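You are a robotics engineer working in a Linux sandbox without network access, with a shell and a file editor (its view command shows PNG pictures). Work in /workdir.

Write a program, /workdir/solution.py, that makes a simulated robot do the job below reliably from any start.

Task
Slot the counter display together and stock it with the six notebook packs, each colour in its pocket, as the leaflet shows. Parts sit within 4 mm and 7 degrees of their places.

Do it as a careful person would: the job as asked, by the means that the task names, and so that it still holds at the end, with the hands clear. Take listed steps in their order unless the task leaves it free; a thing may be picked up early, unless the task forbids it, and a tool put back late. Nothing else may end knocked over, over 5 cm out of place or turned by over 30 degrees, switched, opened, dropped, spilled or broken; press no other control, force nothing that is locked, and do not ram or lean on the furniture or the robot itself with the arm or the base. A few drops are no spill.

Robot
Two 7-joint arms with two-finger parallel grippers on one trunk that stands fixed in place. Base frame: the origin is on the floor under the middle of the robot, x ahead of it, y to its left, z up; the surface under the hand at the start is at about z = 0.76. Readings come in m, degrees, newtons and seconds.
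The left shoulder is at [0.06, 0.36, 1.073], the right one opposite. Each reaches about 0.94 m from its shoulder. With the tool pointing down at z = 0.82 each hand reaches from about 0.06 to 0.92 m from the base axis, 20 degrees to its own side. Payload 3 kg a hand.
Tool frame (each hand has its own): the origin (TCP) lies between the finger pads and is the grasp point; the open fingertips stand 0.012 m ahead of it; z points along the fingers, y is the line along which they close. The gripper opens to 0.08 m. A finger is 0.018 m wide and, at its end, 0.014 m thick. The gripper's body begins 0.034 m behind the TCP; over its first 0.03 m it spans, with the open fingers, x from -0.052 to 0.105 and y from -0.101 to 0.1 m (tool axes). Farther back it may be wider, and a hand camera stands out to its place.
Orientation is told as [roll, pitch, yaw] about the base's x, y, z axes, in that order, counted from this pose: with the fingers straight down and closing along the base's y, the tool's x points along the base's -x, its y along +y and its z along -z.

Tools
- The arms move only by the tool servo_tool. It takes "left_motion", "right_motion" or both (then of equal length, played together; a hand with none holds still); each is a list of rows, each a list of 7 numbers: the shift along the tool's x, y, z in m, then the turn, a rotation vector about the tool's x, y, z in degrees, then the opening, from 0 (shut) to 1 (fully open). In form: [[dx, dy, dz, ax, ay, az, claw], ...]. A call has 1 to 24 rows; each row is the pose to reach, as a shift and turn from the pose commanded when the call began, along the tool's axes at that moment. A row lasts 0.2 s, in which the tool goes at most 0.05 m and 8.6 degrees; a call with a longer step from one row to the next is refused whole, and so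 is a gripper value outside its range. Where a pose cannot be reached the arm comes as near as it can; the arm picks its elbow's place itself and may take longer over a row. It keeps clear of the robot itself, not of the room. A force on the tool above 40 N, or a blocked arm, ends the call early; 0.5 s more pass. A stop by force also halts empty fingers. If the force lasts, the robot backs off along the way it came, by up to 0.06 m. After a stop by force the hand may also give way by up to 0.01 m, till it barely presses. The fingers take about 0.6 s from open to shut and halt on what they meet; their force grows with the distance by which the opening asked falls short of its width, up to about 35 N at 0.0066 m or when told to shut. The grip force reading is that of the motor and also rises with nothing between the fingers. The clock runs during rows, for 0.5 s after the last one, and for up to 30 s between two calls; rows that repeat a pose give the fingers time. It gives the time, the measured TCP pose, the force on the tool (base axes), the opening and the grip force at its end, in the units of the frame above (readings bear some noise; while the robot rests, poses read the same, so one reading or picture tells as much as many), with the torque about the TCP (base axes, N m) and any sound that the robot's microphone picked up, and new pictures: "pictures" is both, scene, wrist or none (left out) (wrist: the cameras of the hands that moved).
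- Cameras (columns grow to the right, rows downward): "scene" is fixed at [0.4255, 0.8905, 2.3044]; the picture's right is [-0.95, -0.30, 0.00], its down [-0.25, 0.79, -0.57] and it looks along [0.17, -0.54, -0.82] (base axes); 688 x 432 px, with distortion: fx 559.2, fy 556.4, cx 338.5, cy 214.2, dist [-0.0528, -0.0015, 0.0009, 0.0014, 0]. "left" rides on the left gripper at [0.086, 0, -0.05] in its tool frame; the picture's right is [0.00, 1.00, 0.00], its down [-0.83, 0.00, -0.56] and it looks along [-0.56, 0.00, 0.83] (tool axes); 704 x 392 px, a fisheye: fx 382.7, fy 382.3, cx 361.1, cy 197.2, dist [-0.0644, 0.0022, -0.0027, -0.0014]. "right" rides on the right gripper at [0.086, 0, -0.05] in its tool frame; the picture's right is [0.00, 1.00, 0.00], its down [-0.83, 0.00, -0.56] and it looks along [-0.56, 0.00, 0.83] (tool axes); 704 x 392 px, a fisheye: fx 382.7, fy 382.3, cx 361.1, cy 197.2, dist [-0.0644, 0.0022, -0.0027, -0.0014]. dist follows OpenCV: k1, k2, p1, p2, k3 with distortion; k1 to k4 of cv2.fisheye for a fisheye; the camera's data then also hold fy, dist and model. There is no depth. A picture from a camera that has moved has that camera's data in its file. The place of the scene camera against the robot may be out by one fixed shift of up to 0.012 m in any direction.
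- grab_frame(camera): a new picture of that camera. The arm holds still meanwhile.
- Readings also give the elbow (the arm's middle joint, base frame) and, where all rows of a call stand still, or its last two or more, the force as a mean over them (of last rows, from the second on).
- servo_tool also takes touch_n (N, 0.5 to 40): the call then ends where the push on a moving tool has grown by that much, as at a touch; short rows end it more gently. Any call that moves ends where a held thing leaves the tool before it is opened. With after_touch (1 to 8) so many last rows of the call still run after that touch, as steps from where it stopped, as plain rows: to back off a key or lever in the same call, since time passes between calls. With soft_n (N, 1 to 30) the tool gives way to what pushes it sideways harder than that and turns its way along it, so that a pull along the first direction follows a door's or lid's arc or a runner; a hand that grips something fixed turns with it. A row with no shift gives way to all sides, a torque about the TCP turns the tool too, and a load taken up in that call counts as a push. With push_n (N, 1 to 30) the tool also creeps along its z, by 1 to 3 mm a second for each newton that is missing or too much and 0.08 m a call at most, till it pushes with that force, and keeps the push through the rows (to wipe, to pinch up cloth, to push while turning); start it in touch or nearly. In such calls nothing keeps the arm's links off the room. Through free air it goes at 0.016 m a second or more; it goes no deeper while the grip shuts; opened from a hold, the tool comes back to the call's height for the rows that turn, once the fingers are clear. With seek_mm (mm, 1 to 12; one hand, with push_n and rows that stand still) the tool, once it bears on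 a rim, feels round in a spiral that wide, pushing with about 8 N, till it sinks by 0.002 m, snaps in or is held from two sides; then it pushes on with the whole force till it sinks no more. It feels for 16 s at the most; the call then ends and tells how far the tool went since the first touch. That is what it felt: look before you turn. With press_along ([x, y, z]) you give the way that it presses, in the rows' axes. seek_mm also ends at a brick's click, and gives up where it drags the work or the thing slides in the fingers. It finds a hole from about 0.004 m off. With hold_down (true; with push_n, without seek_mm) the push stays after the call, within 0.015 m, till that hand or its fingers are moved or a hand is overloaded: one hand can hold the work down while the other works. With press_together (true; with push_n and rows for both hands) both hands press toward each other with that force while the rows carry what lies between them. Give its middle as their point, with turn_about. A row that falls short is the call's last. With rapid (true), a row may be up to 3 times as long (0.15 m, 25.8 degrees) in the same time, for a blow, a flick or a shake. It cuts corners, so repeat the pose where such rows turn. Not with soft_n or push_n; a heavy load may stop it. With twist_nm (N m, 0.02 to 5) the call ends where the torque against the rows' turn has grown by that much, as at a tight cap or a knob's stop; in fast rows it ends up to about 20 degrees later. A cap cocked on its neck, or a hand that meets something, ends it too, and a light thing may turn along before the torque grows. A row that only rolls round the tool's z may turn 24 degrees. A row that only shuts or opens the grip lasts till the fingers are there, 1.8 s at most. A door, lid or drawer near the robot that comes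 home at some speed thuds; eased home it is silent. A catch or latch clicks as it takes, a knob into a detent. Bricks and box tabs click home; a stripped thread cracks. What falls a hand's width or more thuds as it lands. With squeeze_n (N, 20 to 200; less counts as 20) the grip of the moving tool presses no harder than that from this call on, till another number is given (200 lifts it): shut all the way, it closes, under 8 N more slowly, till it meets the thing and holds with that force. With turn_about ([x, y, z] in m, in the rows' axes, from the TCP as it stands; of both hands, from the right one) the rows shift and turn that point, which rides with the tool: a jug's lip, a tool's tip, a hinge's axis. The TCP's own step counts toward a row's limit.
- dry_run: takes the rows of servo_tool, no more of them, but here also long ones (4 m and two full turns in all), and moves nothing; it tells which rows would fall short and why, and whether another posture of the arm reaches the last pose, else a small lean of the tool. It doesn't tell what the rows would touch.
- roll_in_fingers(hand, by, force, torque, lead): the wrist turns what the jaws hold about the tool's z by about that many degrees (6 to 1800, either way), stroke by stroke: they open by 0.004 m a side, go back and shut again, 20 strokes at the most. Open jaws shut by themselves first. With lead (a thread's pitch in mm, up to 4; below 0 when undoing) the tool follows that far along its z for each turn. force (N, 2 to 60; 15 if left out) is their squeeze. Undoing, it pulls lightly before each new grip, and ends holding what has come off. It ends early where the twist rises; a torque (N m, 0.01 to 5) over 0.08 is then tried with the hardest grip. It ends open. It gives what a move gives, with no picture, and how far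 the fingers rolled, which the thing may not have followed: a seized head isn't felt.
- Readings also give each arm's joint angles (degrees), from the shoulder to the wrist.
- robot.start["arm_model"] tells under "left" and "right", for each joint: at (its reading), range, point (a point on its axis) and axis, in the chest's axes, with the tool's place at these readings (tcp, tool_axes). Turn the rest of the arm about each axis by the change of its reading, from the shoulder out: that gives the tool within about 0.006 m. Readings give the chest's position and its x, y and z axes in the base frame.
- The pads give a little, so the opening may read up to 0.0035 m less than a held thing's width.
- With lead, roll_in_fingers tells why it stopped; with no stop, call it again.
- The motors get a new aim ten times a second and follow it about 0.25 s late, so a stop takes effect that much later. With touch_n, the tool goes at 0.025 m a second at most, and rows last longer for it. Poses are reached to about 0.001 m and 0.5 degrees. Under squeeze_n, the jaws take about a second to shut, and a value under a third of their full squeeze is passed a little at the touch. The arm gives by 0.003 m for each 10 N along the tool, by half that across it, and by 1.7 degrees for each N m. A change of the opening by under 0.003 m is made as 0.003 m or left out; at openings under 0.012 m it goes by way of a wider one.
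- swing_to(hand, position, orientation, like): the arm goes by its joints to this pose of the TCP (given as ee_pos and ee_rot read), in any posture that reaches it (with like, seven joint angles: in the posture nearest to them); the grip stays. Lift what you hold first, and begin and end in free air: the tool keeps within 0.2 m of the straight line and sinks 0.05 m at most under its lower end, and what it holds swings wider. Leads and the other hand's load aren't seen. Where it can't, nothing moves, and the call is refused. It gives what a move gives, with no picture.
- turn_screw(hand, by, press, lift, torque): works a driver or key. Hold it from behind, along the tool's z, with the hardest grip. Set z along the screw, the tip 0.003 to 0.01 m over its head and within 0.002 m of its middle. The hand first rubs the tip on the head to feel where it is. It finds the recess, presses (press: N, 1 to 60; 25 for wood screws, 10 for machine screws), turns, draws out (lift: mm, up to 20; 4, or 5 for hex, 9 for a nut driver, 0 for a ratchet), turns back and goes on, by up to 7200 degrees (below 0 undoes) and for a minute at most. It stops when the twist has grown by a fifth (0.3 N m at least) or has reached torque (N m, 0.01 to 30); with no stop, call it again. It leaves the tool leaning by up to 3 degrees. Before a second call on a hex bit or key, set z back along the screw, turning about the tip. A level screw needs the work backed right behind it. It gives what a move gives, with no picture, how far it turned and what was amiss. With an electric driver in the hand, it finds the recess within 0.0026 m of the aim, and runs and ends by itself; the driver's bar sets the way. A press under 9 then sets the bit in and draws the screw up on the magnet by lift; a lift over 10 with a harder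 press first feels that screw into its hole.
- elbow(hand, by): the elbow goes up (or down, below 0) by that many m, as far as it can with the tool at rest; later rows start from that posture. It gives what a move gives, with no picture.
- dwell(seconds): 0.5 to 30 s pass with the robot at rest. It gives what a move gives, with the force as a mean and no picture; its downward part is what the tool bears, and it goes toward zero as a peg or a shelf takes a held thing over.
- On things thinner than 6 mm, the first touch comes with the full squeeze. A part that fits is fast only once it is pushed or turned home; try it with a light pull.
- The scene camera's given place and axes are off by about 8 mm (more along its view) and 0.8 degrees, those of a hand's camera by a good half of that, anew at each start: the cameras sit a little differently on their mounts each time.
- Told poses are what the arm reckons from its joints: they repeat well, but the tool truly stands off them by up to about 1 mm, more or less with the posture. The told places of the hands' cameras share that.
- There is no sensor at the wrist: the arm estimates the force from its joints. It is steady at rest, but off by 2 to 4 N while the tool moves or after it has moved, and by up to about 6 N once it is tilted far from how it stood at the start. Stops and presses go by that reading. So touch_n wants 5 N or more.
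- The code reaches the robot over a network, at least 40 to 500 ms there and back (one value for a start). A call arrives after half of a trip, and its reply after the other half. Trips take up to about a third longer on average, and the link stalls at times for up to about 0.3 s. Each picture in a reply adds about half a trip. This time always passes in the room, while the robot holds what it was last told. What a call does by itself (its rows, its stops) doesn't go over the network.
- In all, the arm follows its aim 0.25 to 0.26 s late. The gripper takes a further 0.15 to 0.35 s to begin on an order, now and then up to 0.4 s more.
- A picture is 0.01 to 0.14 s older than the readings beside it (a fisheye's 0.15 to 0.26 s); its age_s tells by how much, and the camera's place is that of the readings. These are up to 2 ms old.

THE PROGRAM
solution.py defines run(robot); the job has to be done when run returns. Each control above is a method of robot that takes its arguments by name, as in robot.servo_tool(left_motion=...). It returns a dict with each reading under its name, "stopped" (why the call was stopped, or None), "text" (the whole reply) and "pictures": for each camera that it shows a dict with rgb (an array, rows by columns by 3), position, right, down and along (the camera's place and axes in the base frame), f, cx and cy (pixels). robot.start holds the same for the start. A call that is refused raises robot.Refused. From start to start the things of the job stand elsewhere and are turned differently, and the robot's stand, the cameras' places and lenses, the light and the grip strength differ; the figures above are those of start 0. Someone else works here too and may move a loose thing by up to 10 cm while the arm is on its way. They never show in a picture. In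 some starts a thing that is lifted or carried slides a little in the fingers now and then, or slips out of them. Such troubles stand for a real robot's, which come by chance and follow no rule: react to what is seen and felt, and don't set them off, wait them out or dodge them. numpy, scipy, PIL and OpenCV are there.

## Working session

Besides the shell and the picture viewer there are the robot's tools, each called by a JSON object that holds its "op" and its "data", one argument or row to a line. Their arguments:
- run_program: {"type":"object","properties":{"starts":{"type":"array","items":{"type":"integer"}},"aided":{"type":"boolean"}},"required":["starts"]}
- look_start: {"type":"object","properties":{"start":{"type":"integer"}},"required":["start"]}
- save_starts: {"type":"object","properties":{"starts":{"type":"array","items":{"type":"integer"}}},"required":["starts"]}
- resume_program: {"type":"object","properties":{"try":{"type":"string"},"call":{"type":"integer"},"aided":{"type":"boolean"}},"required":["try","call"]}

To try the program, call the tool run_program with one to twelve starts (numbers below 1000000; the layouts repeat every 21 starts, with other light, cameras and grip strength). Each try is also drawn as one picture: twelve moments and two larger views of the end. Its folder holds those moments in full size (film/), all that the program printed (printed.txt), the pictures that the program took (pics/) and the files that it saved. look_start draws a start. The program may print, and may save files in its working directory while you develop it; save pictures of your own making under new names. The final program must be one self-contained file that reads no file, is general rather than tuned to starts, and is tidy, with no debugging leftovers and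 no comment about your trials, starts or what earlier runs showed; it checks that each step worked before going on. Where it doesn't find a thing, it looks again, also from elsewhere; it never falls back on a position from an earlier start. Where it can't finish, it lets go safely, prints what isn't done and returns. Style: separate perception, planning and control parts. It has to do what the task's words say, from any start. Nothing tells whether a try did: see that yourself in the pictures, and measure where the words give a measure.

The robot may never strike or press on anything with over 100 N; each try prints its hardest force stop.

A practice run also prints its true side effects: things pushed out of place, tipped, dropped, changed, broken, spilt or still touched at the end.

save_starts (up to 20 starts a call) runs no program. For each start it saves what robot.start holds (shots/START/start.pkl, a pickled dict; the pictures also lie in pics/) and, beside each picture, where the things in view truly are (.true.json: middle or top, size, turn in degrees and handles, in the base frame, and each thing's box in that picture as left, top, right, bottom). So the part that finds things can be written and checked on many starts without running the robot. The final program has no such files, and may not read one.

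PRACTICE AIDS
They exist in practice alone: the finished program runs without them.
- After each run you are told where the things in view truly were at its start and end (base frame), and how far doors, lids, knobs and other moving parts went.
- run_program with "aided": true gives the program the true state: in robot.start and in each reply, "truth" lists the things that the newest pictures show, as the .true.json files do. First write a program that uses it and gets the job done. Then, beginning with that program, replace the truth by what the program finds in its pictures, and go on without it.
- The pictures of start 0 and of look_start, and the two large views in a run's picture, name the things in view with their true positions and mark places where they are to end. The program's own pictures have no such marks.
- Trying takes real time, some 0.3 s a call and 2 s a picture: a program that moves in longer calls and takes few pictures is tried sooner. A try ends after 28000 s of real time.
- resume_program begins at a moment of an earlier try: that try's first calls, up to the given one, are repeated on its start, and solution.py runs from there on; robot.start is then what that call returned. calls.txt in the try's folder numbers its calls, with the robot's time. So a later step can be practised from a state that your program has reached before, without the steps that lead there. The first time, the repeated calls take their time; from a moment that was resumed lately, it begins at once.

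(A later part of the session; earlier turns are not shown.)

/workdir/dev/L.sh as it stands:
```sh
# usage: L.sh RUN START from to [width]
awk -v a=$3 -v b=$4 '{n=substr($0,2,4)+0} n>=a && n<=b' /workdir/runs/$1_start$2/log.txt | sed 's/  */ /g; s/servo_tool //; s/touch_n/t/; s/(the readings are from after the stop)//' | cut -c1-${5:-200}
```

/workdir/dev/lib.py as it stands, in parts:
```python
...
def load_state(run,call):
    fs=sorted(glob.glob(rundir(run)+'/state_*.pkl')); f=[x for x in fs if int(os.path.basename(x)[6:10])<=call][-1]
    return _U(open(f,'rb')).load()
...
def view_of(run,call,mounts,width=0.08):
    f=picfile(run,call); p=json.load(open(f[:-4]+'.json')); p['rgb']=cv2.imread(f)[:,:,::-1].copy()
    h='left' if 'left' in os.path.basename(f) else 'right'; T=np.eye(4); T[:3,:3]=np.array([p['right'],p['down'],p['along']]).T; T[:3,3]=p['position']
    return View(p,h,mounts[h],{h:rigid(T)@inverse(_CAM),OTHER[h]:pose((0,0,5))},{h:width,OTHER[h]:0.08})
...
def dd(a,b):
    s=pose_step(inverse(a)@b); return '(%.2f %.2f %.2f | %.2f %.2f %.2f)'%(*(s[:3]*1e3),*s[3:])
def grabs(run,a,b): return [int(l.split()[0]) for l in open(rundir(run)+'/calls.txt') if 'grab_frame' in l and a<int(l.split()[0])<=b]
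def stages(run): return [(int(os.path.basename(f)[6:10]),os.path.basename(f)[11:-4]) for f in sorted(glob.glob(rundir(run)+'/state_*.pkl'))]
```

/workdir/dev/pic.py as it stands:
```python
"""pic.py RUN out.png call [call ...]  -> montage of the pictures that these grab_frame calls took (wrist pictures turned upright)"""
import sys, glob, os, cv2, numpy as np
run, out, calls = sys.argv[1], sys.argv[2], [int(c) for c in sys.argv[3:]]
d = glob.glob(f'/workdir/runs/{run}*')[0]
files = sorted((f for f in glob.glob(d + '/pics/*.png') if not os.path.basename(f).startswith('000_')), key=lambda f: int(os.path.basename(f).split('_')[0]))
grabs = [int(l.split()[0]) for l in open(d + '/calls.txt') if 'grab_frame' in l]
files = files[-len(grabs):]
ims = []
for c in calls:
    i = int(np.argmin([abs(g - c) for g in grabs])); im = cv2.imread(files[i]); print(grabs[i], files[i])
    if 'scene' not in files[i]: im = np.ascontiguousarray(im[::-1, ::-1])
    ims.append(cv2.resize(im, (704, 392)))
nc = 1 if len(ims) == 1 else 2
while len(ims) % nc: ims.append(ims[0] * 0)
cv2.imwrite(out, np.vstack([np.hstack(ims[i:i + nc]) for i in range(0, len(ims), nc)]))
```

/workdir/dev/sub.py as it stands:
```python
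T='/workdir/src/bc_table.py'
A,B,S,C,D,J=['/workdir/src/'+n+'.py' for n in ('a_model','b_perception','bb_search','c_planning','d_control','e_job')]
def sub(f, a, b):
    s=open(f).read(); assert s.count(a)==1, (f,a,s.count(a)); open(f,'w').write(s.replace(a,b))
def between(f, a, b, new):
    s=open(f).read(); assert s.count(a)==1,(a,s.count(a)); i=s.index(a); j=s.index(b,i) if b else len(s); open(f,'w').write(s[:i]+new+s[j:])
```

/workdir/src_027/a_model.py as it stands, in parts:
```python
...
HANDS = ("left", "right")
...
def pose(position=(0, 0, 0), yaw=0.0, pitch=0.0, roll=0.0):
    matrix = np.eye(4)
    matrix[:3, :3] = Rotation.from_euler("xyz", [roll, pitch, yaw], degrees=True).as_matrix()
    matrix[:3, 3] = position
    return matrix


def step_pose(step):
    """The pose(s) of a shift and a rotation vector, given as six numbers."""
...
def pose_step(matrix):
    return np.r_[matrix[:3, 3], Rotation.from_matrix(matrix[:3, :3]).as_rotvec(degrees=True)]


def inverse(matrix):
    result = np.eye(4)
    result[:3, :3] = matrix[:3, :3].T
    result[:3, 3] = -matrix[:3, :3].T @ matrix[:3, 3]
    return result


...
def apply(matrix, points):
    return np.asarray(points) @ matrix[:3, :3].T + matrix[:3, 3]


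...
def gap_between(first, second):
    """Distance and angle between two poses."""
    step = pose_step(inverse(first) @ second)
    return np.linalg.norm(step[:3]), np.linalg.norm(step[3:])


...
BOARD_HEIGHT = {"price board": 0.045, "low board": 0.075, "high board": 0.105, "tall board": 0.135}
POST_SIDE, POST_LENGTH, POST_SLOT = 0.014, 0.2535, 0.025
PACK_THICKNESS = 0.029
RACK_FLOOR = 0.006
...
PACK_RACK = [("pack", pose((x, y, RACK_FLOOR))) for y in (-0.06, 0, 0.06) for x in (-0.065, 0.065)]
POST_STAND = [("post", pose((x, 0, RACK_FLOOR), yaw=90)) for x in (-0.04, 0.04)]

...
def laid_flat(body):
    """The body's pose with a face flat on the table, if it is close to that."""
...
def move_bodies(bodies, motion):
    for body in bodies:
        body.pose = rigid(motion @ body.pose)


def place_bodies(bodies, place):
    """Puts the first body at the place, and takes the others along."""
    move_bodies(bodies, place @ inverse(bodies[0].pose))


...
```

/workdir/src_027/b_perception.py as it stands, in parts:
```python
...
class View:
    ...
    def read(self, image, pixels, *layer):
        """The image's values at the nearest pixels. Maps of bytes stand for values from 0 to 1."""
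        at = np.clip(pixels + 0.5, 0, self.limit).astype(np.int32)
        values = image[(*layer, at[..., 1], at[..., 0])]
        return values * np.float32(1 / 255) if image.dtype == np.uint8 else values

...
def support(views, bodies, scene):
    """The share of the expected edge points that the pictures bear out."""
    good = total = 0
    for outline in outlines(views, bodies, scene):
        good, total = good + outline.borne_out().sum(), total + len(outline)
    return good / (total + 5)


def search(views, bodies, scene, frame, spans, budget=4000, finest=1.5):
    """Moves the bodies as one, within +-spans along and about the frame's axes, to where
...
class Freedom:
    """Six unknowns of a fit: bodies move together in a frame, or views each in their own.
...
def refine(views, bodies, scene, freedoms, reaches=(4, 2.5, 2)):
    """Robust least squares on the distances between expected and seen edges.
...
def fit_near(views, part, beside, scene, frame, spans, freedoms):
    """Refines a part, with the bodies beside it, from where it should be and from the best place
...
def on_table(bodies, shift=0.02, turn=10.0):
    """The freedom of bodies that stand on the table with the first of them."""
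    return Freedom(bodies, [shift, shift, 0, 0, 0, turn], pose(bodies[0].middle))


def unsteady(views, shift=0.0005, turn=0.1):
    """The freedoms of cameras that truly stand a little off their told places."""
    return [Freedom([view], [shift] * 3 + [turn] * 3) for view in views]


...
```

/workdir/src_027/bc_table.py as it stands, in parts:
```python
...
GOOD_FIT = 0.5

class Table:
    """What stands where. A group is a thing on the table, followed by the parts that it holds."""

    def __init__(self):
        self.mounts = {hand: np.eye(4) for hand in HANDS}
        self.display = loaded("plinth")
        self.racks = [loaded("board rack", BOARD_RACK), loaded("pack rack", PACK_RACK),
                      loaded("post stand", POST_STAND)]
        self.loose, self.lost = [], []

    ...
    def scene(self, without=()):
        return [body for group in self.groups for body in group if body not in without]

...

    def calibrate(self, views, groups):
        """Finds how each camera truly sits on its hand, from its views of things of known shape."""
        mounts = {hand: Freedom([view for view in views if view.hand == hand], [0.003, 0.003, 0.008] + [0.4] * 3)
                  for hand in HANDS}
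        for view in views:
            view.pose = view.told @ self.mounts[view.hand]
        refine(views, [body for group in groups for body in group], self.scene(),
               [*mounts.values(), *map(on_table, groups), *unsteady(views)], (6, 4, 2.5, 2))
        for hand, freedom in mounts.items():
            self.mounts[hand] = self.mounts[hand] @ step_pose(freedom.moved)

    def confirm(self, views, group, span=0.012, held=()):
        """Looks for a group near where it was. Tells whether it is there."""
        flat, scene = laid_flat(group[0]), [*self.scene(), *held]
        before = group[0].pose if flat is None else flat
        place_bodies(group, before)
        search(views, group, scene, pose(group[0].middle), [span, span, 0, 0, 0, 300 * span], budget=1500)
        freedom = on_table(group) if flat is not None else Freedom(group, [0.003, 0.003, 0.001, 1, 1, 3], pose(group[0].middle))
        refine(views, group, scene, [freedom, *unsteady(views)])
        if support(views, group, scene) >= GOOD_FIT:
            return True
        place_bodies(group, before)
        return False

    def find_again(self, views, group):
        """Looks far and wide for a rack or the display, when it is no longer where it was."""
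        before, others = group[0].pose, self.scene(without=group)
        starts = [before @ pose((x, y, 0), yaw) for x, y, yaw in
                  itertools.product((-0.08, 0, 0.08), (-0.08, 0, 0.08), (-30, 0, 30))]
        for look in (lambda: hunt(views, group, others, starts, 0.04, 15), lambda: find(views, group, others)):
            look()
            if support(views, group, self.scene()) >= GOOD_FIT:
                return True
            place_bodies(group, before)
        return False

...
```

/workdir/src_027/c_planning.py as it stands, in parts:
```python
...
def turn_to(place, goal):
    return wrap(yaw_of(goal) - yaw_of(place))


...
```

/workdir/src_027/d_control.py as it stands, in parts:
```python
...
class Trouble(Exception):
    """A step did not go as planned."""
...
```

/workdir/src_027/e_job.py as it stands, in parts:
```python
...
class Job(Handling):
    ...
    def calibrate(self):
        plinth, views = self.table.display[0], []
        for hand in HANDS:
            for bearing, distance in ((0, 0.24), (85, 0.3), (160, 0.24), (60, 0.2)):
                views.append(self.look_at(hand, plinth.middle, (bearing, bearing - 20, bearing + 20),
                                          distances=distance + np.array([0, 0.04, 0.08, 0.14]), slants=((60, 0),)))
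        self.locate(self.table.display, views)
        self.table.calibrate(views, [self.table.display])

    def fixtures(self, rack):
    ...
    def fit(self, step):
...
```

```bash
cd /workdir && bash dev/L.sh 027 33 1140 1300 420 | grep -v "^\[.*\] \. " | cut -c1-420 | head -60
```

```text
[1141 2217.5] lower 34.3 left 6.2
[1141 2217.5] inserted, height 2.7 drop 0.0
[1146 2222.5] confirm plinth True (1.22 -0.38 -0.11 | 0.05 0.10 0.05) sup 0.62
[1146 2222.5] part header False (-0.03 0.19 0.05 | 0.22 0.08 0.01) sup 0.29
[1146 2222.5] SLIP/LOST header (611.3 28.3 996.6 | 0.22 0.08 -91.73)
[1147 2222.5] Trouble: the header does not sit in its place
[1147 2222.5] RECOVER
[1160 2250.7] confirm plinth False (-0.00 0.00 0.00 | 0.00 0.00 -0.00) sup 0.35
[1160 2250.7] confirm low riser True (8.88 6.73 0.00 | 0.00 -0.00 0.00) sup 0.54
[1160 2250.7] NOT FOUND header 4 (611.3 28.3 996.6 | 0.22 0.08 -91.73) rel (-0.0 74.7 236.6 | 0.22 0.08 0.01) sup 0.10
[1166 2270.0] confirm plinth False (0.00 0.00 0.00 | 0.00 -0.00 -0.00) sup 0.36
[1166 2270.0] confirm low riser True (1.20 -0.10 -0.00 | 0.00 0.00 -0.01) sup 0.51
[1166 2270.0] NOT FOUND header 6 (611.3 28.3 996.6 | 0.22 0.08 -91.73) rel (-0.0 74.7 236.6 | 0.22 0.08 0.01) sup 0.12
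[1179 2304.9] confirm plinth False (0.00 0.00 0.00 | -0.00 0.00 -0.00) sup 0.26
[1179 2304.9] confirm low riser True (-0.43 -5.85 -0.00 | -0.00 -0.00 -0.02) sup 0.67
[1179 2304.9] NOT FOUND header 6 (611.3 28.3 996.6 | 0.22 0.08 -91.73) rel (-0.0 74.7 236.6 | 0.22 0.08 0.01) sup 0.14
[1185 2328.4] confirm plinth True (3.22 -1.78 -0.00 | -0.00 -0.00 0.04) sup 0.52
[1185 2328.4] NOT FOUND header 8 (611.3 28.3 996.6 | 0.22 0.08 -91.73) rel (-3.2 76.5 236.6 | 0.22 0.08 -0.03) sup 0.13
[1197 2366.5] FOUND header 6 (603.4 -215.4 772.8 | 0.55 6.69 -91.17) rel (240.6 75.5 12.8 | 0.55 6.69 0.41) sup 0.85
[1197 2366.5] ===== fit header
[1200 2384.7] confirm header True (-0.83 -0.46 -0.37 | 0.04 0.80 -0.21) sup 0.94
[1206 2394.8] close_on header right (0.0 0.0 47.0 | 0.00 0.00 -180.00) tool (602.4 -220.6 819.1 | -0.57 -7.49 88.62) True w 0.004
[1206 2394.8] lift header right
[1211 2405.3] confirm plinth True (-1.89 -0.09 -0.00 | 0.00 0.00 0.11) sup 0.53
[1211 2405.3] held True moved (0.52 0.69 -0.76 | 0.29 -0.46 -0.16) disp (1.02 -0.74 -1.62 | -0.12 -0.24 -0.12) rel (2.7 75.0 308.7 | 0.31 -0.32 -0.27) sup 0.13 0.93
[1215 2411.3] confirm plinth True (-1.35 0.79 1.63 | 0.12 0.24 0.28) sup 0.54
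[1215 2411.3] held True moved (-0.33 0.17 0.07 | 0.26 -0.97 -0.08) disp (0.77 -1.17 -1.52 | -0.16 -0.16 0.00) rel (0.8 75.1 267.6 | 0.11 -1.17 -0.23) sup 0.05 0.88
[1217 2418.9] lower 34.6 left 2.6
[1217 2418.9] inserted, height -0.9 drop 0.0
[1222 2424.7] confirm plinth True (-0.70 1.11 1.53 | 0.16 0.16 -0.10) sup 0.64
[1222 2424.7] part header False (-0.00 -0.29 -0.11 | -0.09 -0.00 0.15) sup 0.13
[1222 2424.7] SLIP/LOST header (608.8 27.5 996.4 | -0.09 -0.00 -91.26)
[1223 2424.7] Trouble: the header does not sit in its place
[1223 2424.7] RECOVER
[1236 2455.3] confirm plinth False (-0.00 0.00 0.00 | 0.00 0.00 -0.00) sup 0.32
[1236 2455.3] confirm low riser True (-1.31 2.82 0.00 | 0.00 0.00 -0.31) sup 0.56
[1236 2455.3] FOUND header 4 (744.9 -95.8 772.9 | -89.77 6.23 -5.77) rel (119.9 213.3 12.9 | -89.77 6.23 85.64) sup 0.60
[1236 2455.3] ===== fit header
[1240 2476.1] Trouble: the right hand fell short of its goal
[1240 2476.1] TRAVEL FAIL right (380.4 -570.0 1059.7 | -0.03 -0.00 0.09) -> (779.3 -61.9 847.1 | -0.23 -6.23 174.23) at (740.4 -95.0 1036.8 | 0.50 -5.70 166.10) q [44.2, -70.2, -60.6, 143.5, -55.2, 90.2, 12.6] -> [164.0, -73.3, -88.8, 58.7, -71.5, 103.0, -121.2] wrist 0.711 tw -109 bend 74 roll 3 other (380.3 570.0 1059.2 | -0.10 -0.10 -0.20) elbows [-0.0399, 0.3769, 1.3831] [0.3729, -0.3641, 1.1652] WHY time_s: 2476
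[1241 2476.1] confirm header True (-0.07 0.61 -1.65 | -0.53 -0.33 0.61) sup 0.94
[1243 2478.9] Trouble: the right hand fell short of its goal
[1243 2478.9] TRAVEL FAIL right (740.4 -95.0 1036.8 | 0.50 -5.70 166.10) -> (773.4 -62.4 794.3 | 0.26 -6.84 174.56) at (746.4 -91.2 989.8 | 0.00 -6.00 167.60) q [164.0, -73.3, -88.8, 58.7, -71.5, 103.0, -121.2] -> [163.6, -77.4, -89.7, 60.5, -74.0, 99.6, -122.2] wrist 0.711 tw -109 bend 71 roll 3 other (380.5 570.0 1059.1 | -0.10 -0.10 -0.20) elbows [-0.0399, 0.3769, 1.3831] [0.3791, -0.3679, 1.142] WHY time_s: 2478.
[1243 2478.9] RECOVER
[1247 2483.6] Trouble: the right hand fell short of its goal
[1247 2483.6] TRAVEL FAIL right (746.4 -91.2 989.8 | 0.00 -6.00 167.60) -> (750.5 -92.1 1029.6 | 0.00 -6.00 167.60) at (747.3 -93.6 997.9 | 0.00 -6.00 167.60) q [163.6, -77.4, -89.8, 60.5, -74.0, 99.6, -122.2] -> [163.7, -76.8, -89.5, 59.7, -73.7, 100.3, -122.6] wrist 0.692 tw -103 bend 83 roll 3 other (380.3 570.0 1129.2 | -0.10 -0.10 -0.20) elbows [-0.0552, 0.371, 1.378] [0.3781, -0.367, 1.1461] WHY time_s: 2483.6 
[1247 2483.6] ===== fit header
[1254 2500.7] Trouble: the right hand fell short of its goal
[1254 2500.7] TRAVEL FAIL right (379.2 -569.5 1059.3 | -0.00 -0.03 -0.06) -> (777.0 -63.8 845.9 | 0.26 -6.84 174.56) at (738.2 -95.6 1033.0 | 0.90 -6.40 167.00) q [47.5, -77.3, -60.8, 143.6, -58.9, 96.0, 16.3] -> [164.1, -73.2, -89.5, 58.7, -70.8, 103.2, -122.1] wrist 0.711 tw -109 bend 75 roll 3 other (380.7 569.8 1129.0 | -0.10 -0.10 -0.20) elbows [-0.055, 0.3709, 1.3781] [0.3731, -0.364, 1.165] WHY time_s: 2500.7 
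[1257 2503.5] Trouble: the right hand fell short of its goal
[1257 2503.5] TRAVEL FAIL right (738.2 -95.6 1033.0 | 0.90 -6.40 167.00) -> (771.9 -63.2 793.6 | 0.45 -7.26 174.60) at (744.7 -93.0 992.4 | 0.40 -6.20 168.00) q [164.1, -73.2, -89.5, 58.7, -70.8, 103.2, -122.1] -> [163.5, -74.8, -93.2, 60.6, -70.1, 98.5, -123.2] wrist 0.711 tw -109 bend 71 roll 3 other (380.6 569.8 1129.1 | -0.10 -0.10 -0.20) elbows [-0.055, 0.3709, 1.3781] [0.377, -0.368, 1.152] WHY time_s: 2503.5 l
[1257 2503.5] GAVE UP on header the right hand fell short of its goal
[1260 2505.9] Trouble: the right hand fell short of its goal
[1260 2505.9] TRAVEL FAIL right (744.7 -93.0 992.4 | 0.40 -6.20 168.00) -> (749.0 -93.6 1032.2 | 0.40 -6.20 168.00) at (745.1 -94.3 999.7 | 0.40 -6.20 168.10) q [163.5, -74.8, -93.2, 60.6, -70.1, 98.5, -123.2] -> [163.7, -75.6, -90.9, 59.9, -72.0, 100.1, -123.1] wrist 0.693 tw -103 bend 84 roll 3 other (380.6 569.8 1129.0 | -0.10 -0.10 -0.20) elbows [-0.055, 0.3709, 1.3781] [0.377, -0.3669, 1.15] WHY time_s: 2505.9 l
[1272 2524.6] end; cpu 283
```

```bash
cd /workdir && grep -h "TRAVEL FAIL" runs/027_*/log.txt | grep -v "^\[1[12]" | sed 's/  */ /g' | cut -c1-330 | head -20; grep -c unwind runs/027_*/log.txt
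```

```text
runs/027_start15/log.txt:2
runs/027_start16/log.txt:2
runs/027_start18/log.txt:1
runs/027_start19/log.txt:4
runs/027_start20/log.txt:1
runs/027_start22/log.txt:2
runs/027_start28/log.txt:1
runs/027_start33/log.txt:7
```

```bash
cd /workdir && for s in 15 16 18 19 20 22 28; do echo "## $s"; awk '/===== fit/{n=$NF; if ($(NF-1)!="fit") n=$(NF-1)$NF} /inserted/{printf "%s:%s/%s ", substr(n,1,6), $(NF-2), $NF}' runs/027_start$s/log.txt; echo; done; for s in 15 16 18 19 20 22 28; do awk '/===== fit/{n=$NF; if ($(NF-1)!="fit") n=$(NF-1)$NF} /  part .* (True|False)/{if (ins) printf "%s:%s ", substr(n,1,6), $NF; ins=0} /inserted/{ins=1}' runs/027_start$s/log.txt; echo; done
```

```text
## 15
panel:1.1/0.0 panel:1.2/0.0 panel:0.9/0.0 priceb:0.5/0.0 lowboa:0.1/0.0 highbo:0.7/0.0 tallbo:0.2/0.0 lowris:90.3/90.0 lowris:101.9/102.0 tallri:119.5/119.0 tallri:119.5/119.0 bluepa:1.5/0.0 orange:0.3/0.0 redpac:8.2/9.0 greenp:8.8/9.0 pinkpa:8.0/8.0 purple:9.4/9.0 post:2.5/0.0 post:1.5/0.0 header:3.0/0.0 
## 16
panel:0.4/0.0 panel:1.3/0.0 panel:0.1/0.0 priceb:-0.1/0.0 lowboa:-0.2/0.0 highbo:1.0/0.0 lowris:91.1/91.0 lowris:102.1/102.0 tallri:91.7/92.0 tallri:90.1/90.0 bluepa:2.7/0.0 orange:1.6/0.0 redpac:8.9/9.0 greenp:9.6/9.0 pinkpa:8.9/9.0 purple:10.2/11.0 post:-0.6/0.0 post:0.2/0.0 header:1.7/0.0 
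## 18
panel:-1.1/0.0 panel:2.6/0.0 panel:3.1/0.0 priceb:2.8/0.0 lowboa:2.2/0.0 highbo:1.2/0.0 tallbo:3.9/0.0 lowris:89.2/89.0 lowris:93.6/94.0 tallri:120.9/121.0 tallri:119.1/119.0 bluepa:1.3/0.0 orange:1.4/0.0 redpac:1.3/0.0 greenp:9.0/9.0 pinkpa:9.2/9.0 purple:8.8/9.0 post:0.1/0.0 post:1.7/0.0 header:3.7/0.0 
## 19
panel:-0.0/0.0 panel:1.2/0.0 panel:1.5/0.0 priceb:-0.2/0.0 lowboa:0.1/0.0 highbo:0.0/0.0 lowris:103.0/103.0 lowris:93.0/93.0 tallri:92.0/92.0 tallri:88.8/89.0 bluepa:1.8/0.0 orange:1.4/0.0 redpac:9.6/9.0 greenp:7.8/8.0 pinkpa:8.6/9.0 purple:6.0/8.0 post:-0.3/0.0 post:2.1/0.0 header:3.9/0.0 
## 20
panel:4.6/0.0 panel:1.4/0.0 panel:1.4/0.0 priceb:0.4/0.0 lowboa:0.5/0.0 highbo:0.7/0.0 tallbo:-1.0/0.0 lowris:102.2/102.0 lowris:101.0/101.0 tallri:121.3/121.0 tallri:120.1/120.0 bluepa:2.5/0.0 orange:1.9/0.0 redpac:1.2/0.0 greenp:9.8/10.0 pinkpa:8.7/8.0 purple:9.2/9.0 post:-0.1/0.0 post:-0.1/0.0 header:2.8/0.0 
## 22
panel:1.2/0.0 panel:1.8/0.0 panel:2.1/0.0 priceb:0.5/0.0 lowboa:0.7/0.0 highbo:0.0/0.0 tallbo:1.6/0.0 lowris:92.6/92.0 lowris:93.2/93.0 tallri:120.8/121.0 tallri:118.1/118.0 bluepa:1.0/0.0 orange:1.9/0.0 redpac:9.0/9.0 greenp:8.6/9.0 pinkpa:9.3/9.0 purple:8.5/9.0 post:-0.0/0.0 post:-0.3/0.0 header:2.4/0.0 
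## 28
panel:1.7/0.0 panel:1.5/0.0 panel:1.6/0.0 priceb:-0.8/0.0 lowboa:-0.0/0.0 highbo:0.3/0.0 tallbo:0.6/0.0 lowris:91.1/91.0 lowris:91.6/91.0 tallri:119.1/119.0 tallri:119.7/119.0 bluepa:1.8/0.0 orange:0.8/0.0 redpac:1.0/0.0 pinkpa:7.7/8.0 purple:1.7/0.0 post:1.7/0.0 post:2.3/0.0 header:1.4/0.0 
panel:0.79 panel:0.76 panel:0.79 priceb:0.96 lowboa:0.94 highbo:0.93 tallbo:0.82 lowris:0.76 lowris:0.82 tallri:0.83 tallri:0.78 bluepa:0.79 orange:0.76 redpac:0.65 greenp:0.74 pinkpa:0.68 purple:0.78 post:0.81 post:0.90 header:0.84 
panel:0.90 panel:0.81 panel:0.82 priceb:0.94 lowboa:0.95 highbo:0.88 lowris:0.79 lowris:0.77 tallri:0.78 tallri:0.79 bluepa:0.77 orange:0.81 redpac:0.74 greenp:0.77 pinkpa:0.68 purple:0.74 post:0.81 post:0.74 header:0.93 
panel:0.80 panel:0.73 panel:0.74 priceb:0.91 lowboa:0.93 highbo:0.89 tallbo:0.85 lowris:0.81 lowris:0.80 tallri:0.86 tallri:0.80 bluepa:0.75 orange:0.79 redpac:0.69 greenp:0.75 pinkpa:0.59 purple:0.80 post:0.87 post:0.80 header:0.71 
panel:0.85 panel:0.84 panel:0.83 priceb:0.96 lowboa:0.95 highbo:0.90 lowris:0.82 lowris:0.79 tallri:0.83 tallri:0.65 bluepa:0.78 orange:0.83 redpac:0.76 greenp:0.68 pinkpa:0.70 purple:0.74 post:0.92 post:0.79 header:0.91 
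panel:0.49 panel:0.86 panel:0.84 priceb:0.93 lowboa:0.97 highbo:0.86 tallbo:0.80 lowris:0.85 lowris:0.82 tallri:0.78 tallri:0.85 bluepa:0.73 orange:0.82 redpac:0.70 greenp:0.79 pinkpa:0.61 purple:0.84 post:0.75 post:0.85 header:0.61 
panel:0.86 panel:0.85 panel:0.80 priceb:0.95 lowboa:0.92 highbo:0.89 tallbo:0.89 lowris:0.86 lowris:0.79 tallri:0.83 tallri:0.86 bluepa:0.82 orange:0.84 redpac:0.79 greenp:0.82 pinkpa:0.71 purple:0.79 post:0.80 post:0.81 header:0.84 
panel:0.82 panel:0.77 panel:0.75 priceb:0.91 lowboa:0.95 highbo:0.89 tallbo:0.81 lowris:0.80 lowris:0.92 tallri:0.87 tallri:0.82 bluepa:0.77 orange:0.78 redpac:0.73 pinkpa:0.65 purple:0.78 post:0.75 post:0.83 header:0.87 
```

```bash
cd /workdir && f=$(ls shots/0/pics/*scene*.true.json | head -1); python - <<EOF
import json,glob
seen=set()
for f in glob.glob('/workdir/shots/0/pics/*.true.json'):
    d=json.load(open(f))
    d=d if isinstance(d,list) else d.get('things',d)
    for t in (d if isinstance(d,list) else d.items()):
        s=str(t)
        if ('post' in s or 'header' in s) and s[:60] not in seen: seen.add(s[:60]); print(s[:300])
EOF
cat runs/027_start15/printed.txt
```

```text
The display is built and stocked.
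[ 799 1380.7]   part header True (-0.78 -0.27 0.55 | -0.15 0.11 0.03) sup 0.84
```

```bash
cd /workdir && ls shots/0 shots/0/pics; python - <<'EOF'
import json,glob
for f in sorted(glob.glob('/workdir/shots/*/**/*.true.json',recursive=True)):
    s=open(f).read()
    if 'post' in s:
        d=json.loads(s); print(f); print(json.dumps(d)[:3000]); break
EOF
```

```text
shots/0:
pics
start.pkl

shots/0/pics:
000_left.json
000_left.png
000_left.true.json
000_right.json
000_right.png
000_right.true.json
000_scene.json
000_scene.png
000_scene.true.json
```

```bash
cd /workdir && cat > /tmp/e1.py <<'EOF'
exec(open('/workdir/dev/sub.py').read())
sub(A,'0.014, 0.2535, 0.025','0.014, 0.2555, 0.025')
sub(A,'pose((x, 0, RACK_FLOOR), yaw=90)) for x in (-0.04, 0.04)]','pose((x, 0, 0.004), yaw=90)) for x in (-0.04, 0.04)]')
# calibration
sub(T,'''        self.mounts = {hand: np.eye(4) for hand in HANDS}
        self.display''','''        self.mounts = {hand: np.eye(4) for hand in HANDS}
        self.slack = 0.002              # how far off the cameras' places may be, even with the mounts
        self.display''')
between(T,'    def calibrate(self, views, groups):','    def confirm(','''    def calibrate(self, views, groups):
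        """Finds how each camera truly sits on its hand, from its views of things of known shape.
        Tells how well they fit."""
        bodies, mounts = [body for group in groups for body in group], {}
        for hand in HANDS:
            mounts[hand] = Freedom([view for view in views if view.hand == hand], [0.003, 0.003, 0.008] + [0.4] * 3)
            mounts[hand].moved = pose_step(self.mounts[hand])
        for view in views:
            view.pose = view.told @ self.mounts[view.hand]
        refine(views, bodies, self.scene(), [*mounts.values(), *map(on_table, groups), *unsteady(views)],
               (18, 13, 9, 6, 4, 2.5, 2))
        self.mounts = {hand: step_pose(freedom.moved) for hand, freedom in mounts.items()}
        return support(views, bodies, self.scene())

''')
sub(T,'refine(views, group, scene, [freedom, *unsteady(views)])','refine(views, group, scene, [freedom, *unsteady(views, self.slack, 200 * self.slack)])')
sub(J,'''        self.table.calibrate(views, [self.table.display])
''','''        if self.table.calibrate(views, [self.table.display]) < 0.75:
            raise Trouble("the cameras do not agree on the plinth")
        self.table.slack = 0.0005
''')
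EOF
python /tmp/e1.py && cd dev && cat > c3.py <<'EOF'
exec(open('/workdir/dev/lib.py').read())
for run,call in (('027_start15',196),('027_start20',488),('027_start20',511),('027_start33',348)):
    job=load_state(run,call); tb=job.table
    print(run,call,stages(run)[[i for i,(c,n) in enumerate(stages(run)) if c<=call][-1]], grabs(run,call-25,call+25))
EOF
python c3.py; cd ..; bash dev/L.sh 027 15 160 222 175 | grep -v " \. "; bash dev/L.sh 027 20 480 530 175| grep -v " \. "
```

```text
027_start15 196 (160, 'fit_panel') [175, 187, 189, 196, 201, 204, 208, 211, 215, 218]
027_start20 488 (429, 'fit_tall_board') [465, 470, 473, 488, 491, 493, 504, 511]
027_start20 511 (429, 'fit_tall_board') [488, 491, 493, 504, 511, 514, 516, 523, 533, 534]
027_start33 348 (314, 'fit_panel') [334, 336, 348, 352, 355, 358, 360, 371, 372]
[ 160 341.1] part panel True (0.34 0.20 -0.15 | 0.15 -0.04 0.06) sup 0.76
[ 160 341.1] ===== fit panel
[ 160 341.1] slide board rack (0.00 -45.00 0.00 | 0.00 0.00 0.00)
[ 162 345.7] confirm low riser True (-2.08 -0.52 -0.00 | -0.00 0.00 -0.33) sup 0.74
[ 167 353.3] close_on low riser left (0.0 0.0 18.0 | 0.00 0.00 -180.00) tool (512.9 160.0 778.0 | 0.00 -0.00 179.67) True w 0.0294
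[ 167 353.3] lift low riser left
[ 168 354.9] put_down low riser (490.0 160.5 760.0 | 0.00 0.00 90.00)
[ 170 363.1] lower 37.0 left 2.0
[ 175 369.8] confirm board rack True (-1.15 0.93 0.00 | 0.00 0.00 0.17) sup 0.76
[ 175 369.8] part price board True (0.21 0.34 -0.00 | 0.15 0.00 -0.07) sup 0.92
[ 180 378.2] close_on price board left (0.0 0.0 44.0 | 0.00 0.00 0.00) tool (625.1 240.9 810.0 | 0.15 0.00 -82.04) True w 0.0035
[ 187 392.5] confirm board rack True (1.30 14.21 0.00 | -0.00 0.00 -0.31) sup 0.57
[ 189 394.2] part panel True (-0.62 -0.03 0.00 | -2.40 0.01 0.33) sup 0.67
[ 193 400.0] close_on panel left (56.7 0.0 125.0 | 0.00 0.00 -180.00) tool (842.3 221.3 890.9 | 2.40 -0.01 98.05) False w 0.0154
[ 196 403.9] confirm board rack False (0.00 0.00 0.00 | 0.00 -0.00 -0.00) sup 0.44
[ 201 417.4] find_again board rack True (0.42 2.93 -0.00 | -0.00 -0.00 0.38)
[ 204 427.5] confirm board rack False (-0.00 0.00 0.00 | 0.00 0.00 0.00) sup 0.37
[ 208 437.0] find_again board rack True (0.26 2.88 -0.00 | -0.00 -0.00 -0.09)
[ 211 447.3] confirm board rack False (-0.00 0.00 0.00 | 0.00 0.00 -0.00) sup 0.35
[ 215 456.8] find_again board rack True (0.67 -0.96 -0.00 | -0.00 0.00 -0.14)
[ 218 466.9] confirm board rack True (-3.10 -3.42 -0.00 | -0.00 0.00 0.59) sup 0.52
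[ 218 466.9] part panel True (0.48 -2.11 0.01 | -1.22 -0.00 -0.56) sup 0.86
[ 480 850.5] close_on low riser left (30.0 0.0 29.0 | 0.00 -20.00 -180.00) tool (531.2 426.2 789.0 | 0.00 -20.00 -91.31) True w 0.029
[ 480 850.5] lift low riser left
[ 481 852.1] put_down low riser (515.0 447.1 760.0 | 0.00 0.00 0.00)
[ 483 860.2] lower 37.0 left 2.4
[ 488 868.9] confirm board rack False (0.00 0.00 -0.00 | 0.00 -0.00 0.00) sup 0.64
[ 491 873.5] find_again board rack True (-1.10 0.72 -0.00 | -0.00 -0.00 0.21)
[ 493 878.0] confirm board rack True (3.99 3.70 -0.00 | 0.00 0.00 -0.37) sup 0.51
[ 493 878.0] part header True (0.06 -0.93 0.00 | -0.71 -0.00 -0.01) sup 0.86
[ 498 886.1] close_on header left (0.0 0.0 47.0 | 0.00 0.00 0.00) tool (625.9 274.2 813.0 | -0.71 -0.00 -90.62) True w 0.004
[ 504 896.0] confirm board rack True (-2.19 2.06 -0.00 | 0.00 -0.00 -0.64) sup 0.76
[ 504 896.0] part tall board True (0.13 -0.16 0.00 | -0.15 0.00 0.05) sup 0.47
[ 508 901.6] close_on tall board left (-35.0 0.0 107.0 | 0.00 0.00 0.00) tool (839.6 310.6 873.0 | -0.15 0.00 -91.04) False w 0.0149
[ 511 904.9] confirm board rack False (0.00 0.00 0.00 | 0.00 -0.00 -0.00) sup 0.54
[ 514 909.0] find_again board rack True (0.02 -1.24 0.00 | 0.00 0.00 -0.00)
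[ 516 913.3] confirm board rack True (2.00 2.10 0.00 | -0.00 0.00 -0.61) sup 0.55
[ 516 913.3] part tall board True (3.44 0.44 0.01 | 1.31 -0.01 0.40) sup 0.45
[ 520 919.3] close_on tall board left (-58.0 0.0 107.0 | 0.00 0.00 0.00) tool (838.9 326.7 873.0 | 1.16 -0.01 -91.25) False w 0.0149
[ 523 922.4] confirm board rack True (-1.00 -1.05 -0.00 | 0.00 -0.00 0.55) sup 0.73
[ 523 922.4] part tall board True (0.00 0.36 0.02 | 3.26 0.01 -0.30) sup 0.84
[ 528 931.0] close_on tall board left (-35.0 0.0 129.0 | 0.00 0.00 0.00) tool (829.9 306.2 894.7 | 4.42 0.01 -91.00) True w 0.004
[ 528 931.0] lift tall board left
```

```bash
cd /workdir && python dev/pic.py 027_start15 v/a.png 189 196 && cp v/a.png v/b.png && python dev/pic.py 027_start20 v/c.png 488 504 && python - <<'EOF'
import cv2,numpy as np
cv2.imwrite('/workdir/v/a.png',np.vstack([cv2.imread('/workdir/v/b.png'),cv2.imread('/workdir/v/c.png')]))
EOF
grep -h -A1 " slide " runs/02[67]_*/log.txt >/dev/null; for d in runs/027_*; do awk '/ slide /{print FILENAME, $0; p=1; n=0} p&&/close_on.*(board|header|post|pack).*True/{q=1} q&&/confirm (board rack|post stand|pack rack)/{print "      ", $0; p=q=0}' $d/log.txt | sed 's/  */ /g; s/runs.027_//; s/.log.txt//' | cut -c1-130; done
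```

```text
189 /workdir/runs/027_start15/pics/223_left.png
196 /workdir/runs/027_start15/pics/230_left.png
488 /workdir/runs/027_start20/pics/537_left.png
504 /workdir/runs/027_start20/pics/553_left.png
start15 [ 160 341.1] slide board rack (0.00 -45.00 0.00 | 0.00 0.00 0.00)
 [ 187 392.5] confirm board rack True (1.30 14.21 0.00 | -0.00 0.00 -0.31) sup 0.57
start15 [ 323 640.1] slide board rack (0.00 -25.00 0.00 | 0.00 0.00 0.00)
 [ 337 663.8] confirm board rack True (-1.21 2.94 -0.00 | -0.00 -0.00 -0.30) sup 0.73
start15 [ 362 703.0] slide board rack (0.19 54.59 -0.00 | 0.00 -0.00 0.07)
 [ 491 908.4] confirm pack rack True (-0.10 1.42 -0.00 | -0.00 0.00 -0.35) sup 0.77
start16 [ 181 379.9] slide board rack (0.00 -65.00 -0.00 | 0.00 0.00 0.00)
 [ 208 435.0] confirm board rack True (2.05 12.60 0.00 | -0.00 0.00 0.06) sup 0.54
start18 [ 303 587.5] slide board rack (0.00 -25.00 0.00 | 0.00 0.00 0.00)
 [ 316 612.1] confirm board rack True (-0.21 2.73 -0.00 | -0.00 -0.00 0.07) sup 0.85
start18 [ 751 1337.3] slide post stand (-19.00 -35.20 -0.00 | 0.00 0.00 -20.00)
 [ 766 1368.6] confirm post stand True (1.70 2.94 0.00 | -0.00 0.00 6.61) sup 0.65
start19 [ 180 399.9] slide board rack (0.00 -75.00 0.00 | 0.00 0.00 0.00)
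 [ 210 461.2] confirm board rack True (0.62 12.31 -0.00 | -0.00 0.00 -0.02) sup 0.59
start20 [ 286 551.2] slide board rack (0.00 -55.00 0.00 | 0.00 0.00 0.00)
 [ 301 580.3] confirm board rack True (-0.20 12.42 -0.00 | -0.00 0.00 -0.06) sup 0.74
start20 [ 429 774.0] slide board rack (0.00 -25.00 0.00 | 0.00 0.00 0.00)
 [ 504 896.0] confirm board rack True (-2.19 2.06 -0.00 | 0.00 -0.00 -0.64) sup 0.76
start20 [ 549 966.4] slide board rack (-0.34 64.86 0.00 | 0.00 -0.00 0.59)
 [ 814 1369.1] confirm pack rack True (-1.34 -1.30 -0.00 | -0.00 0.00 -0.20) sup 0.75
start20 [ 997 1655.5] slide post stand (-15.75 36.77 -0.00 | -0.00 -0.00 20.00)
 [1026 1701.9] confirm post stand True (4.59 -7.37 0.00 | 0.00 0.00 -4.27) sup 0.76
start22 [ 215 435.9] slide board rack (-0.00 -65.00 0.00 | 0.00 0.00 0.00)
 [ 242 484.3] confirm board rack True (-2.22 11.90 0.00 | 0.00 -0.00 -0.31) sup 0.71
start22 [ 393 719.6] slide board rack (0.00 -25.00 0.00 | 0.00 0.00 0.00)
 [ 407 742.2] confirm board rack True (-4.81 -0.40 -0.00 | 0.00 -0.00 0.01) sup 0.76
start22 [ 434 783.1] slide board rack (2.23 79.74 -0.00 | -0.00 0.00 0.12)
 [ 571 988.1] confirm pack rack True (-1.43 -2.31 -0.00 | -0.00 0.00 0.06) sup 0.77
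start28 [ 320 584.6] slide board rack (0.00 -25.00 -0.00 | 0.00 0.00 0.00)
 [ 333 606.4] confirm board rack True (1.40 -0.69 -0.00 | 0.00 -0.00 0.84) sup 0.59
start33 [ 314 719.5] slide board rack (0.00 -65.00 0.00 | 0.00 0.00 0.00)
 [ 348 791.1] confirm board rack False (-0.00 -0.00 -0.00 | -0.00 0.00 0.00) sup 0.22
start33 [ 501 1057.8] slide board rack (0.00 -25.00 0.00 | 0.00 0.00 0.00)
 [ 517 1084.9] confirm board rack True (1.57 3.25 -0.00 | -0.00 0.00 -0.49) sup 0.76
start33 [ 544 1132.2] slide board rack (0.87 67.88 0.00 | 0.00 -0.00 -0.14)
 [ 765 1576.3] confirm pack rack True (0.44 1.73 -0.00 | -0.00 0.00 0.04) sup 0.71
start33 [ 968 1920.4] slide post stand (-13.91 -37.50 -0.00 | 0.00 0.00 -20.00)
 [1120 2179.0] confirm board rack True (0.13 1.39 -0.00 | -0.00 -0.00 -0.16) sup 0.80
```

View /workdir/v/a.png

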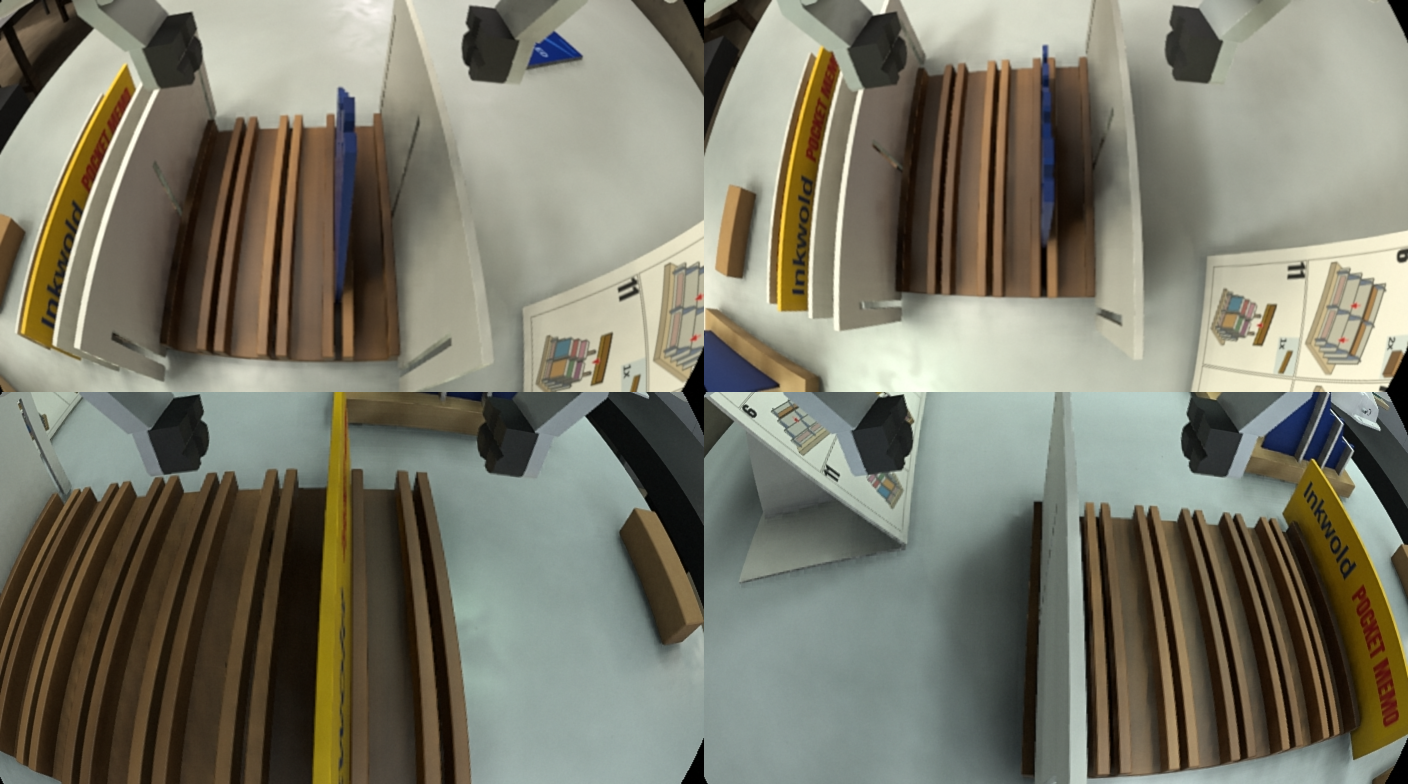

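```bash
cd /workdir && cat > /tmp/e2.py <<'EOF'
exec(open('/workdir/dev/sub.py').read())
between(T,'    def confirm(','    def find_again(','''    def confirm(self, views, group, span=0.012, held=()):
        """Looks for a group near where it was. Tells whether it is there."""
        flat, scene, before = laid_flat(group[0]), [*self.scene(), *held], [body.pose for body in group]
        if flat is not None:
            place_bodies(group, flat)
        search(views, group, scene, pose(group[0].middle), [span, span, 0, 0, 0, 300 * span], budget=1500)
        freedom = on_table(group) if flat is not None else Freedom(group, [0.003, 0.003, 0.001, 1, 1, 3], pose(group[0].middle))
        refine(views, group, scene, [freedom, *unsteady(views, self.slack, 200 * self.slack)])
        if group[0].kind == "board rack":
            fit_leaning(views, group, scene)
        if support(views, group, scene) >= GOOD_FIT:
            return True
        for body, place in zip(group, before):
            body.pose = place
        return False

''')
sub(T,'''class Table:
''','''def fit_leaning(views, rack, scene):
    """Fits a rack by its own edges, and then how far each board leans in its channel."""
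    base, found = rack[0], rack[0].pose
    search(views, [base], scene, pose(base.middle), [0.006, 0.006, 0, 0, 0, 1], budget=1000)
    refine(views, [base], scene, [on_table([base])], (2.5, 2))
    move_bodies(rack[1:], base.pose @ inverse(found))
    for part in rack[1:]:
        along, across, _ = apply(inverse(base.pose), part.pose[:3, 3])
        upright = base.pose @ pose((along, 0.04 * round(across / 0.04 + 0.5) - 0.02, RACK_FLOOR), turn_to(base.pose, part.pose).round(-1))
        fits = []
        for lean in (0, -MOST_LEAN, MOST_LEAN):
            part.pose = upright @ pose(roll=lean)
            fits.append((support(views, [part], scene) + 0.05 * (gap_between(part.pose, found_part)[1] < 2), part.pose))
        part.pose = max(fits, key=lambda fit: fit[0])[1]


class Table:
''') if 0 else None
EOF
python /tmp/e2.py; cat > dev/c4.py <<'EOF'
exec(open('/workdir/dev/lib.py').read())
import re
def fit_leaning(views, rack, scene):
    base, found = rack[0], rack[0].pose
    search(views, [base], scene, pose(base.middle), [0.006, 0.006, 0, 0, 0, 1], budget=1000)
    refine(views, [base], scene, [on_table([base])], (2.5, 2))
    move_bodies(rack[1:], base.pose @ inverse(found))
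    for part in rack[1:]:
        fit_near(views, part, [], scene, part.pose, (0, 0, 0, 9, 0, 0), lambda: [Freedom([part], [0.001, 0.0003, 0, 1, 0, 0.2], part.pose)])
def lean(r,p): return pose_step(inverse(r.pose)@p.pose)
for run,call,shift in (('027_start15',189,-.031),('027_start15',196,-.031),('027_start15',204,-.031),('027_start15',211,-.031),('027_start15',218,-.031),('027_start20',488,0),('027_start20',504,-.025),('027_start20',511,-.025),('027_start20',516,-.025),('027_start20',523,-.025),('027_start33',348,-.045),('027_start16',208,-.052),('027_start19',210,-.063)):
    tb=load_state(run,call).table; tb.slack=0.0005; rack=tb.racks[0]
    place_bodies(rack,rack[0].pose@pose((0,shift,0))); st=rack[0].pose
    views=[view_of(run,call,tb.mounts)]; t=time.time()
    ok=tb.confirm(views,rack)
    print(run,call,ok,dd(st,rack[0].pose),'sup %.2f base %.2f'%(support(views,rack,tb.scene()),support(views,rack[:1],tb.scene())),'%.1fs'%(time.time()-t),*['%s %.1f %.1f %.2f'%(p.kind[:3],(lean(rack[0],p)[1]*1e3+140+20)%40-20,lean(rack[0],p)[3],support(views,[p],tb.scene())) for p in rack[1:]],sep=' | ')
EOF
cd dev && python c4.py
```

```text
027_start15 | 189 | True | (1.37 -1.20 -0.00 | -0.00 -0.00 0.17) | sup 0.82 base 0.69 | 0.5s | pri -0.0 0.3 0.91 | hea 0.1 -1.1 0.82 | low -0.0 0.2 0.96 | hig -0.3 -3.2 0.86 | pan 0.3 -2.5 0.70 | tal 0.2 -2.8 0.85
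027_start15 | 196 | True | (-0.15 -0.83 -0.00 | -0.00 -0.00 0.25) | sup 0.85 base 0.80 | 0.5s | pri -0.0 0.4 0.90 | hea 0.2 -3.4 0.91 | low -0.1 0.2 0.92 | hig -0.2 -3.0 0.85 | pan -0.0 -3.8 0.76 | tal 0.3 -2.8 0.84
027_start15 | 204 | True | (0.64 -0.68 -0.00 | -0.00 -0.00 0.15) | sup 0.83 base 0.74 | 0.5s | pri 0.1 -0.8 0.91 | hea -0.2 2.3 0.86 | low -0.0 -0.4 0.93 | hig -0.4 -3.5 0.81 | pan -0.1 -3.8 0.85 | tal 0.3 -2.5 0.81
027_start15 | 211 | True | (0.22 -1.29 -0.00 | -0.00 -0.00 0.19) | sup 0.84 base 0.74 | 0.5s | pri 0.1 -0.5 0.91 | hea -0.2 2.1 0.86 | low -0.0 -0.6 0.93 | hig -0.3 -3.6 0.80 | pan -0.4 -4.0 0.91 | tal 0.1 -2.6 0.86
027_start15 | 218 | True | (0.41 -1.02 -0.00 | -0.00 -0.00 0.14) | sup 0.84 base 0.75 | 0.5s | pri 0.1 -0.9 0.91 | hea -0.2 2.1 0.86 | low -0.0 -0.4 0.94 | hig -0.2 -3.4 0.81 | pan -0.3 -3.8 0.90 | tal 0.1 -2.6 0.81
027_start20 | 488 | True | (0.26 -0.13 0.00 | 0.00 -0.00 -0.13) | sup 0.68 base 0.62 | 0.3s | hea 0.0 -3.3 0.89 | tal 0.0 -0.5 0.63
027_start20 | 504 | True | (-2.08 2.04 -0.00 | 0.00 -0.00 -0.61) | sup 0.73 base 0.78 | 0.3s | hea -0.0 -3.3 0.79 | tal -0.0 -0.1 0.48
027_start20 | 511 | True | (-1.39 1.78 -0.00 | 0.00 -0.00 -0.06) | sup 0.81 base 0.84 | 0.3s | hea -0.1 -2.8 0.85 | tal 0.8 4.4 0.71
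027_start20 | 516 | True | (-1.73 2.17 -0.00 | 0.00 -0.00 -0.52) | sup 0.79 base 0.81 | 0.3s | hea -0.1 -3.0 0.85 | tal 0.9 4.6 0.73
027_start20 | 523 | True | (-0.91 2.04 -0.00 | 0.00 0.00 -0.68) | sup 0.71 base 0.78 | 0.3s | hea -0.1 -3.1 0.81 | tal 0.0 -0.2 0.37
027_start33 | 348 | True | (10.11 -9.10 -0.00 | -0.00 -0.00 0.48) | sup 0.82 base 0.76 | 0.6s | pri -0.0 -0.0 0.91 | hea 0.1 -1.0 0.53 | low -0.0 0.0 0.91 | hig -0.3 -4.1 0.87 | pan -0.0 -3.5 0.76 | tal -0.1 -4.0 0.91
027_start16 | 208 | True | (1.96 -1.05 -0.00 | -0.00 0.00 0.29) | sup 0.83 base 0.74 | 0.5s | pri 0.1 -0.8 0.90 | hea -0.0 0.6 0.65 | low -0.1 -0.0 0.92 | hig -0.5 -4.0 0.87 | pan -0.1 -3.7 0.75 | tal -0.2 -3.8 0.90
027_start19 | 210 | True | (0.58 -0.49 -0.00 | -0.00 0.00 0.21) | sup 0.85 base 0.73 | 0.5s | pri -0.0 0.0 0.93 | hea -0.0 -0.2 0.88 | low -0.1 0.1 0.92 | hig -0.3 -2.6 0.91 | pan 0.2 -2.2 0.74 | tal -0.0 -3.6 0.92
```

```bash
cd /workdir && bash dev/L.sh 027 20 997 1035 175; python dev/pic.py 027_start20 v/a.png 1004 1012 1015 1026
```

```text
[ 997 1655.5] part purple pack True (1.47 0.90 0.19 | 0.22 -0.12 -0.73) sup 0.84
[ 997 1655.5] ===== fit post
[ 997 1655.5] slide post stand (-15.75 36.77 -0.00 | -0.00 -0.00 20.00)
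[ 999 1660.3] confirm post stand True (1.97 1.47 0.00 | -0.00 -0.00 -0.37) sup 0.81
[ 999 1660.3] part post True (-0.20 -0.01 0.00 | -2.14 -0.00 -0.09) sup 0.47
[1002 1666.3] . {'t': 8} r [ 0.9458 -0.3507 0.9915] F[1.2, -0.2, 0.0] w0.0248
[1009 1674.7] close_on post right (0.0 0.0 225.5 | 0.00 36.00 0.00) tool (946.1 -350.5 991.3 | -2.65 35.97 158.12) False w 0.0251
[1013 1683.0] confirm post stand True (2.27 -9.68 0.00 | 0.00 0.00 -0.23) sup 0.63
[1015 1684.3] confirm post stand True (2.05 1.10 0.00 | 0.00 -0.00 0.05) sup 0.62
[1015 1684.3] part post True (-0.11 3.55 0.05 | 1.67 -0.00 0.32) sup 0.71
[1018 1689.9] . {'t': 8} r [ 0.9505 -0.3444 0.9914] F[0.6, -0.7, -0.8] w0.0251
[1020 1692.2] close_on post right (7.0 0.0 225.5 | 0.00 -36.00 -180.00) tool (950.1 -344.2 991.4 | 0.59 -36.00 -20.53) True w 0.0135
[1026 1701.9] confirm post stand True (4.59 -7.37 0.00 | 0.00 0.00 -4.27) sup 0.76
[1026 1701.9] part post True (-0.42 1.11 0.00 | 0.38 0.00 0.56) sup 0.82
[1029 1707.7] . {'t': 8} r [ 0.9211 -0.3491 0.9912] F[0.3, -0.4, 0.0] w0.0248
[1031 1710.0] close_on post right (7.0 0.0 225.5 | 0.00 -24.00 -180.00) tool (921.3 -349.6 991.4 | 0.10 -24.00 -3.38) True w 0.0135
[1031 1710.0] lift post right
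999 /workdir/runs/027_start20/pics/1060_right.png
1013 /workdir/runs/027_start20/pics/1075_right.png
1015 /workdir/runs/027_start20/pics/1077_right.png
1026 /workdir/runs/027_start20/pics/1088_right.png
```

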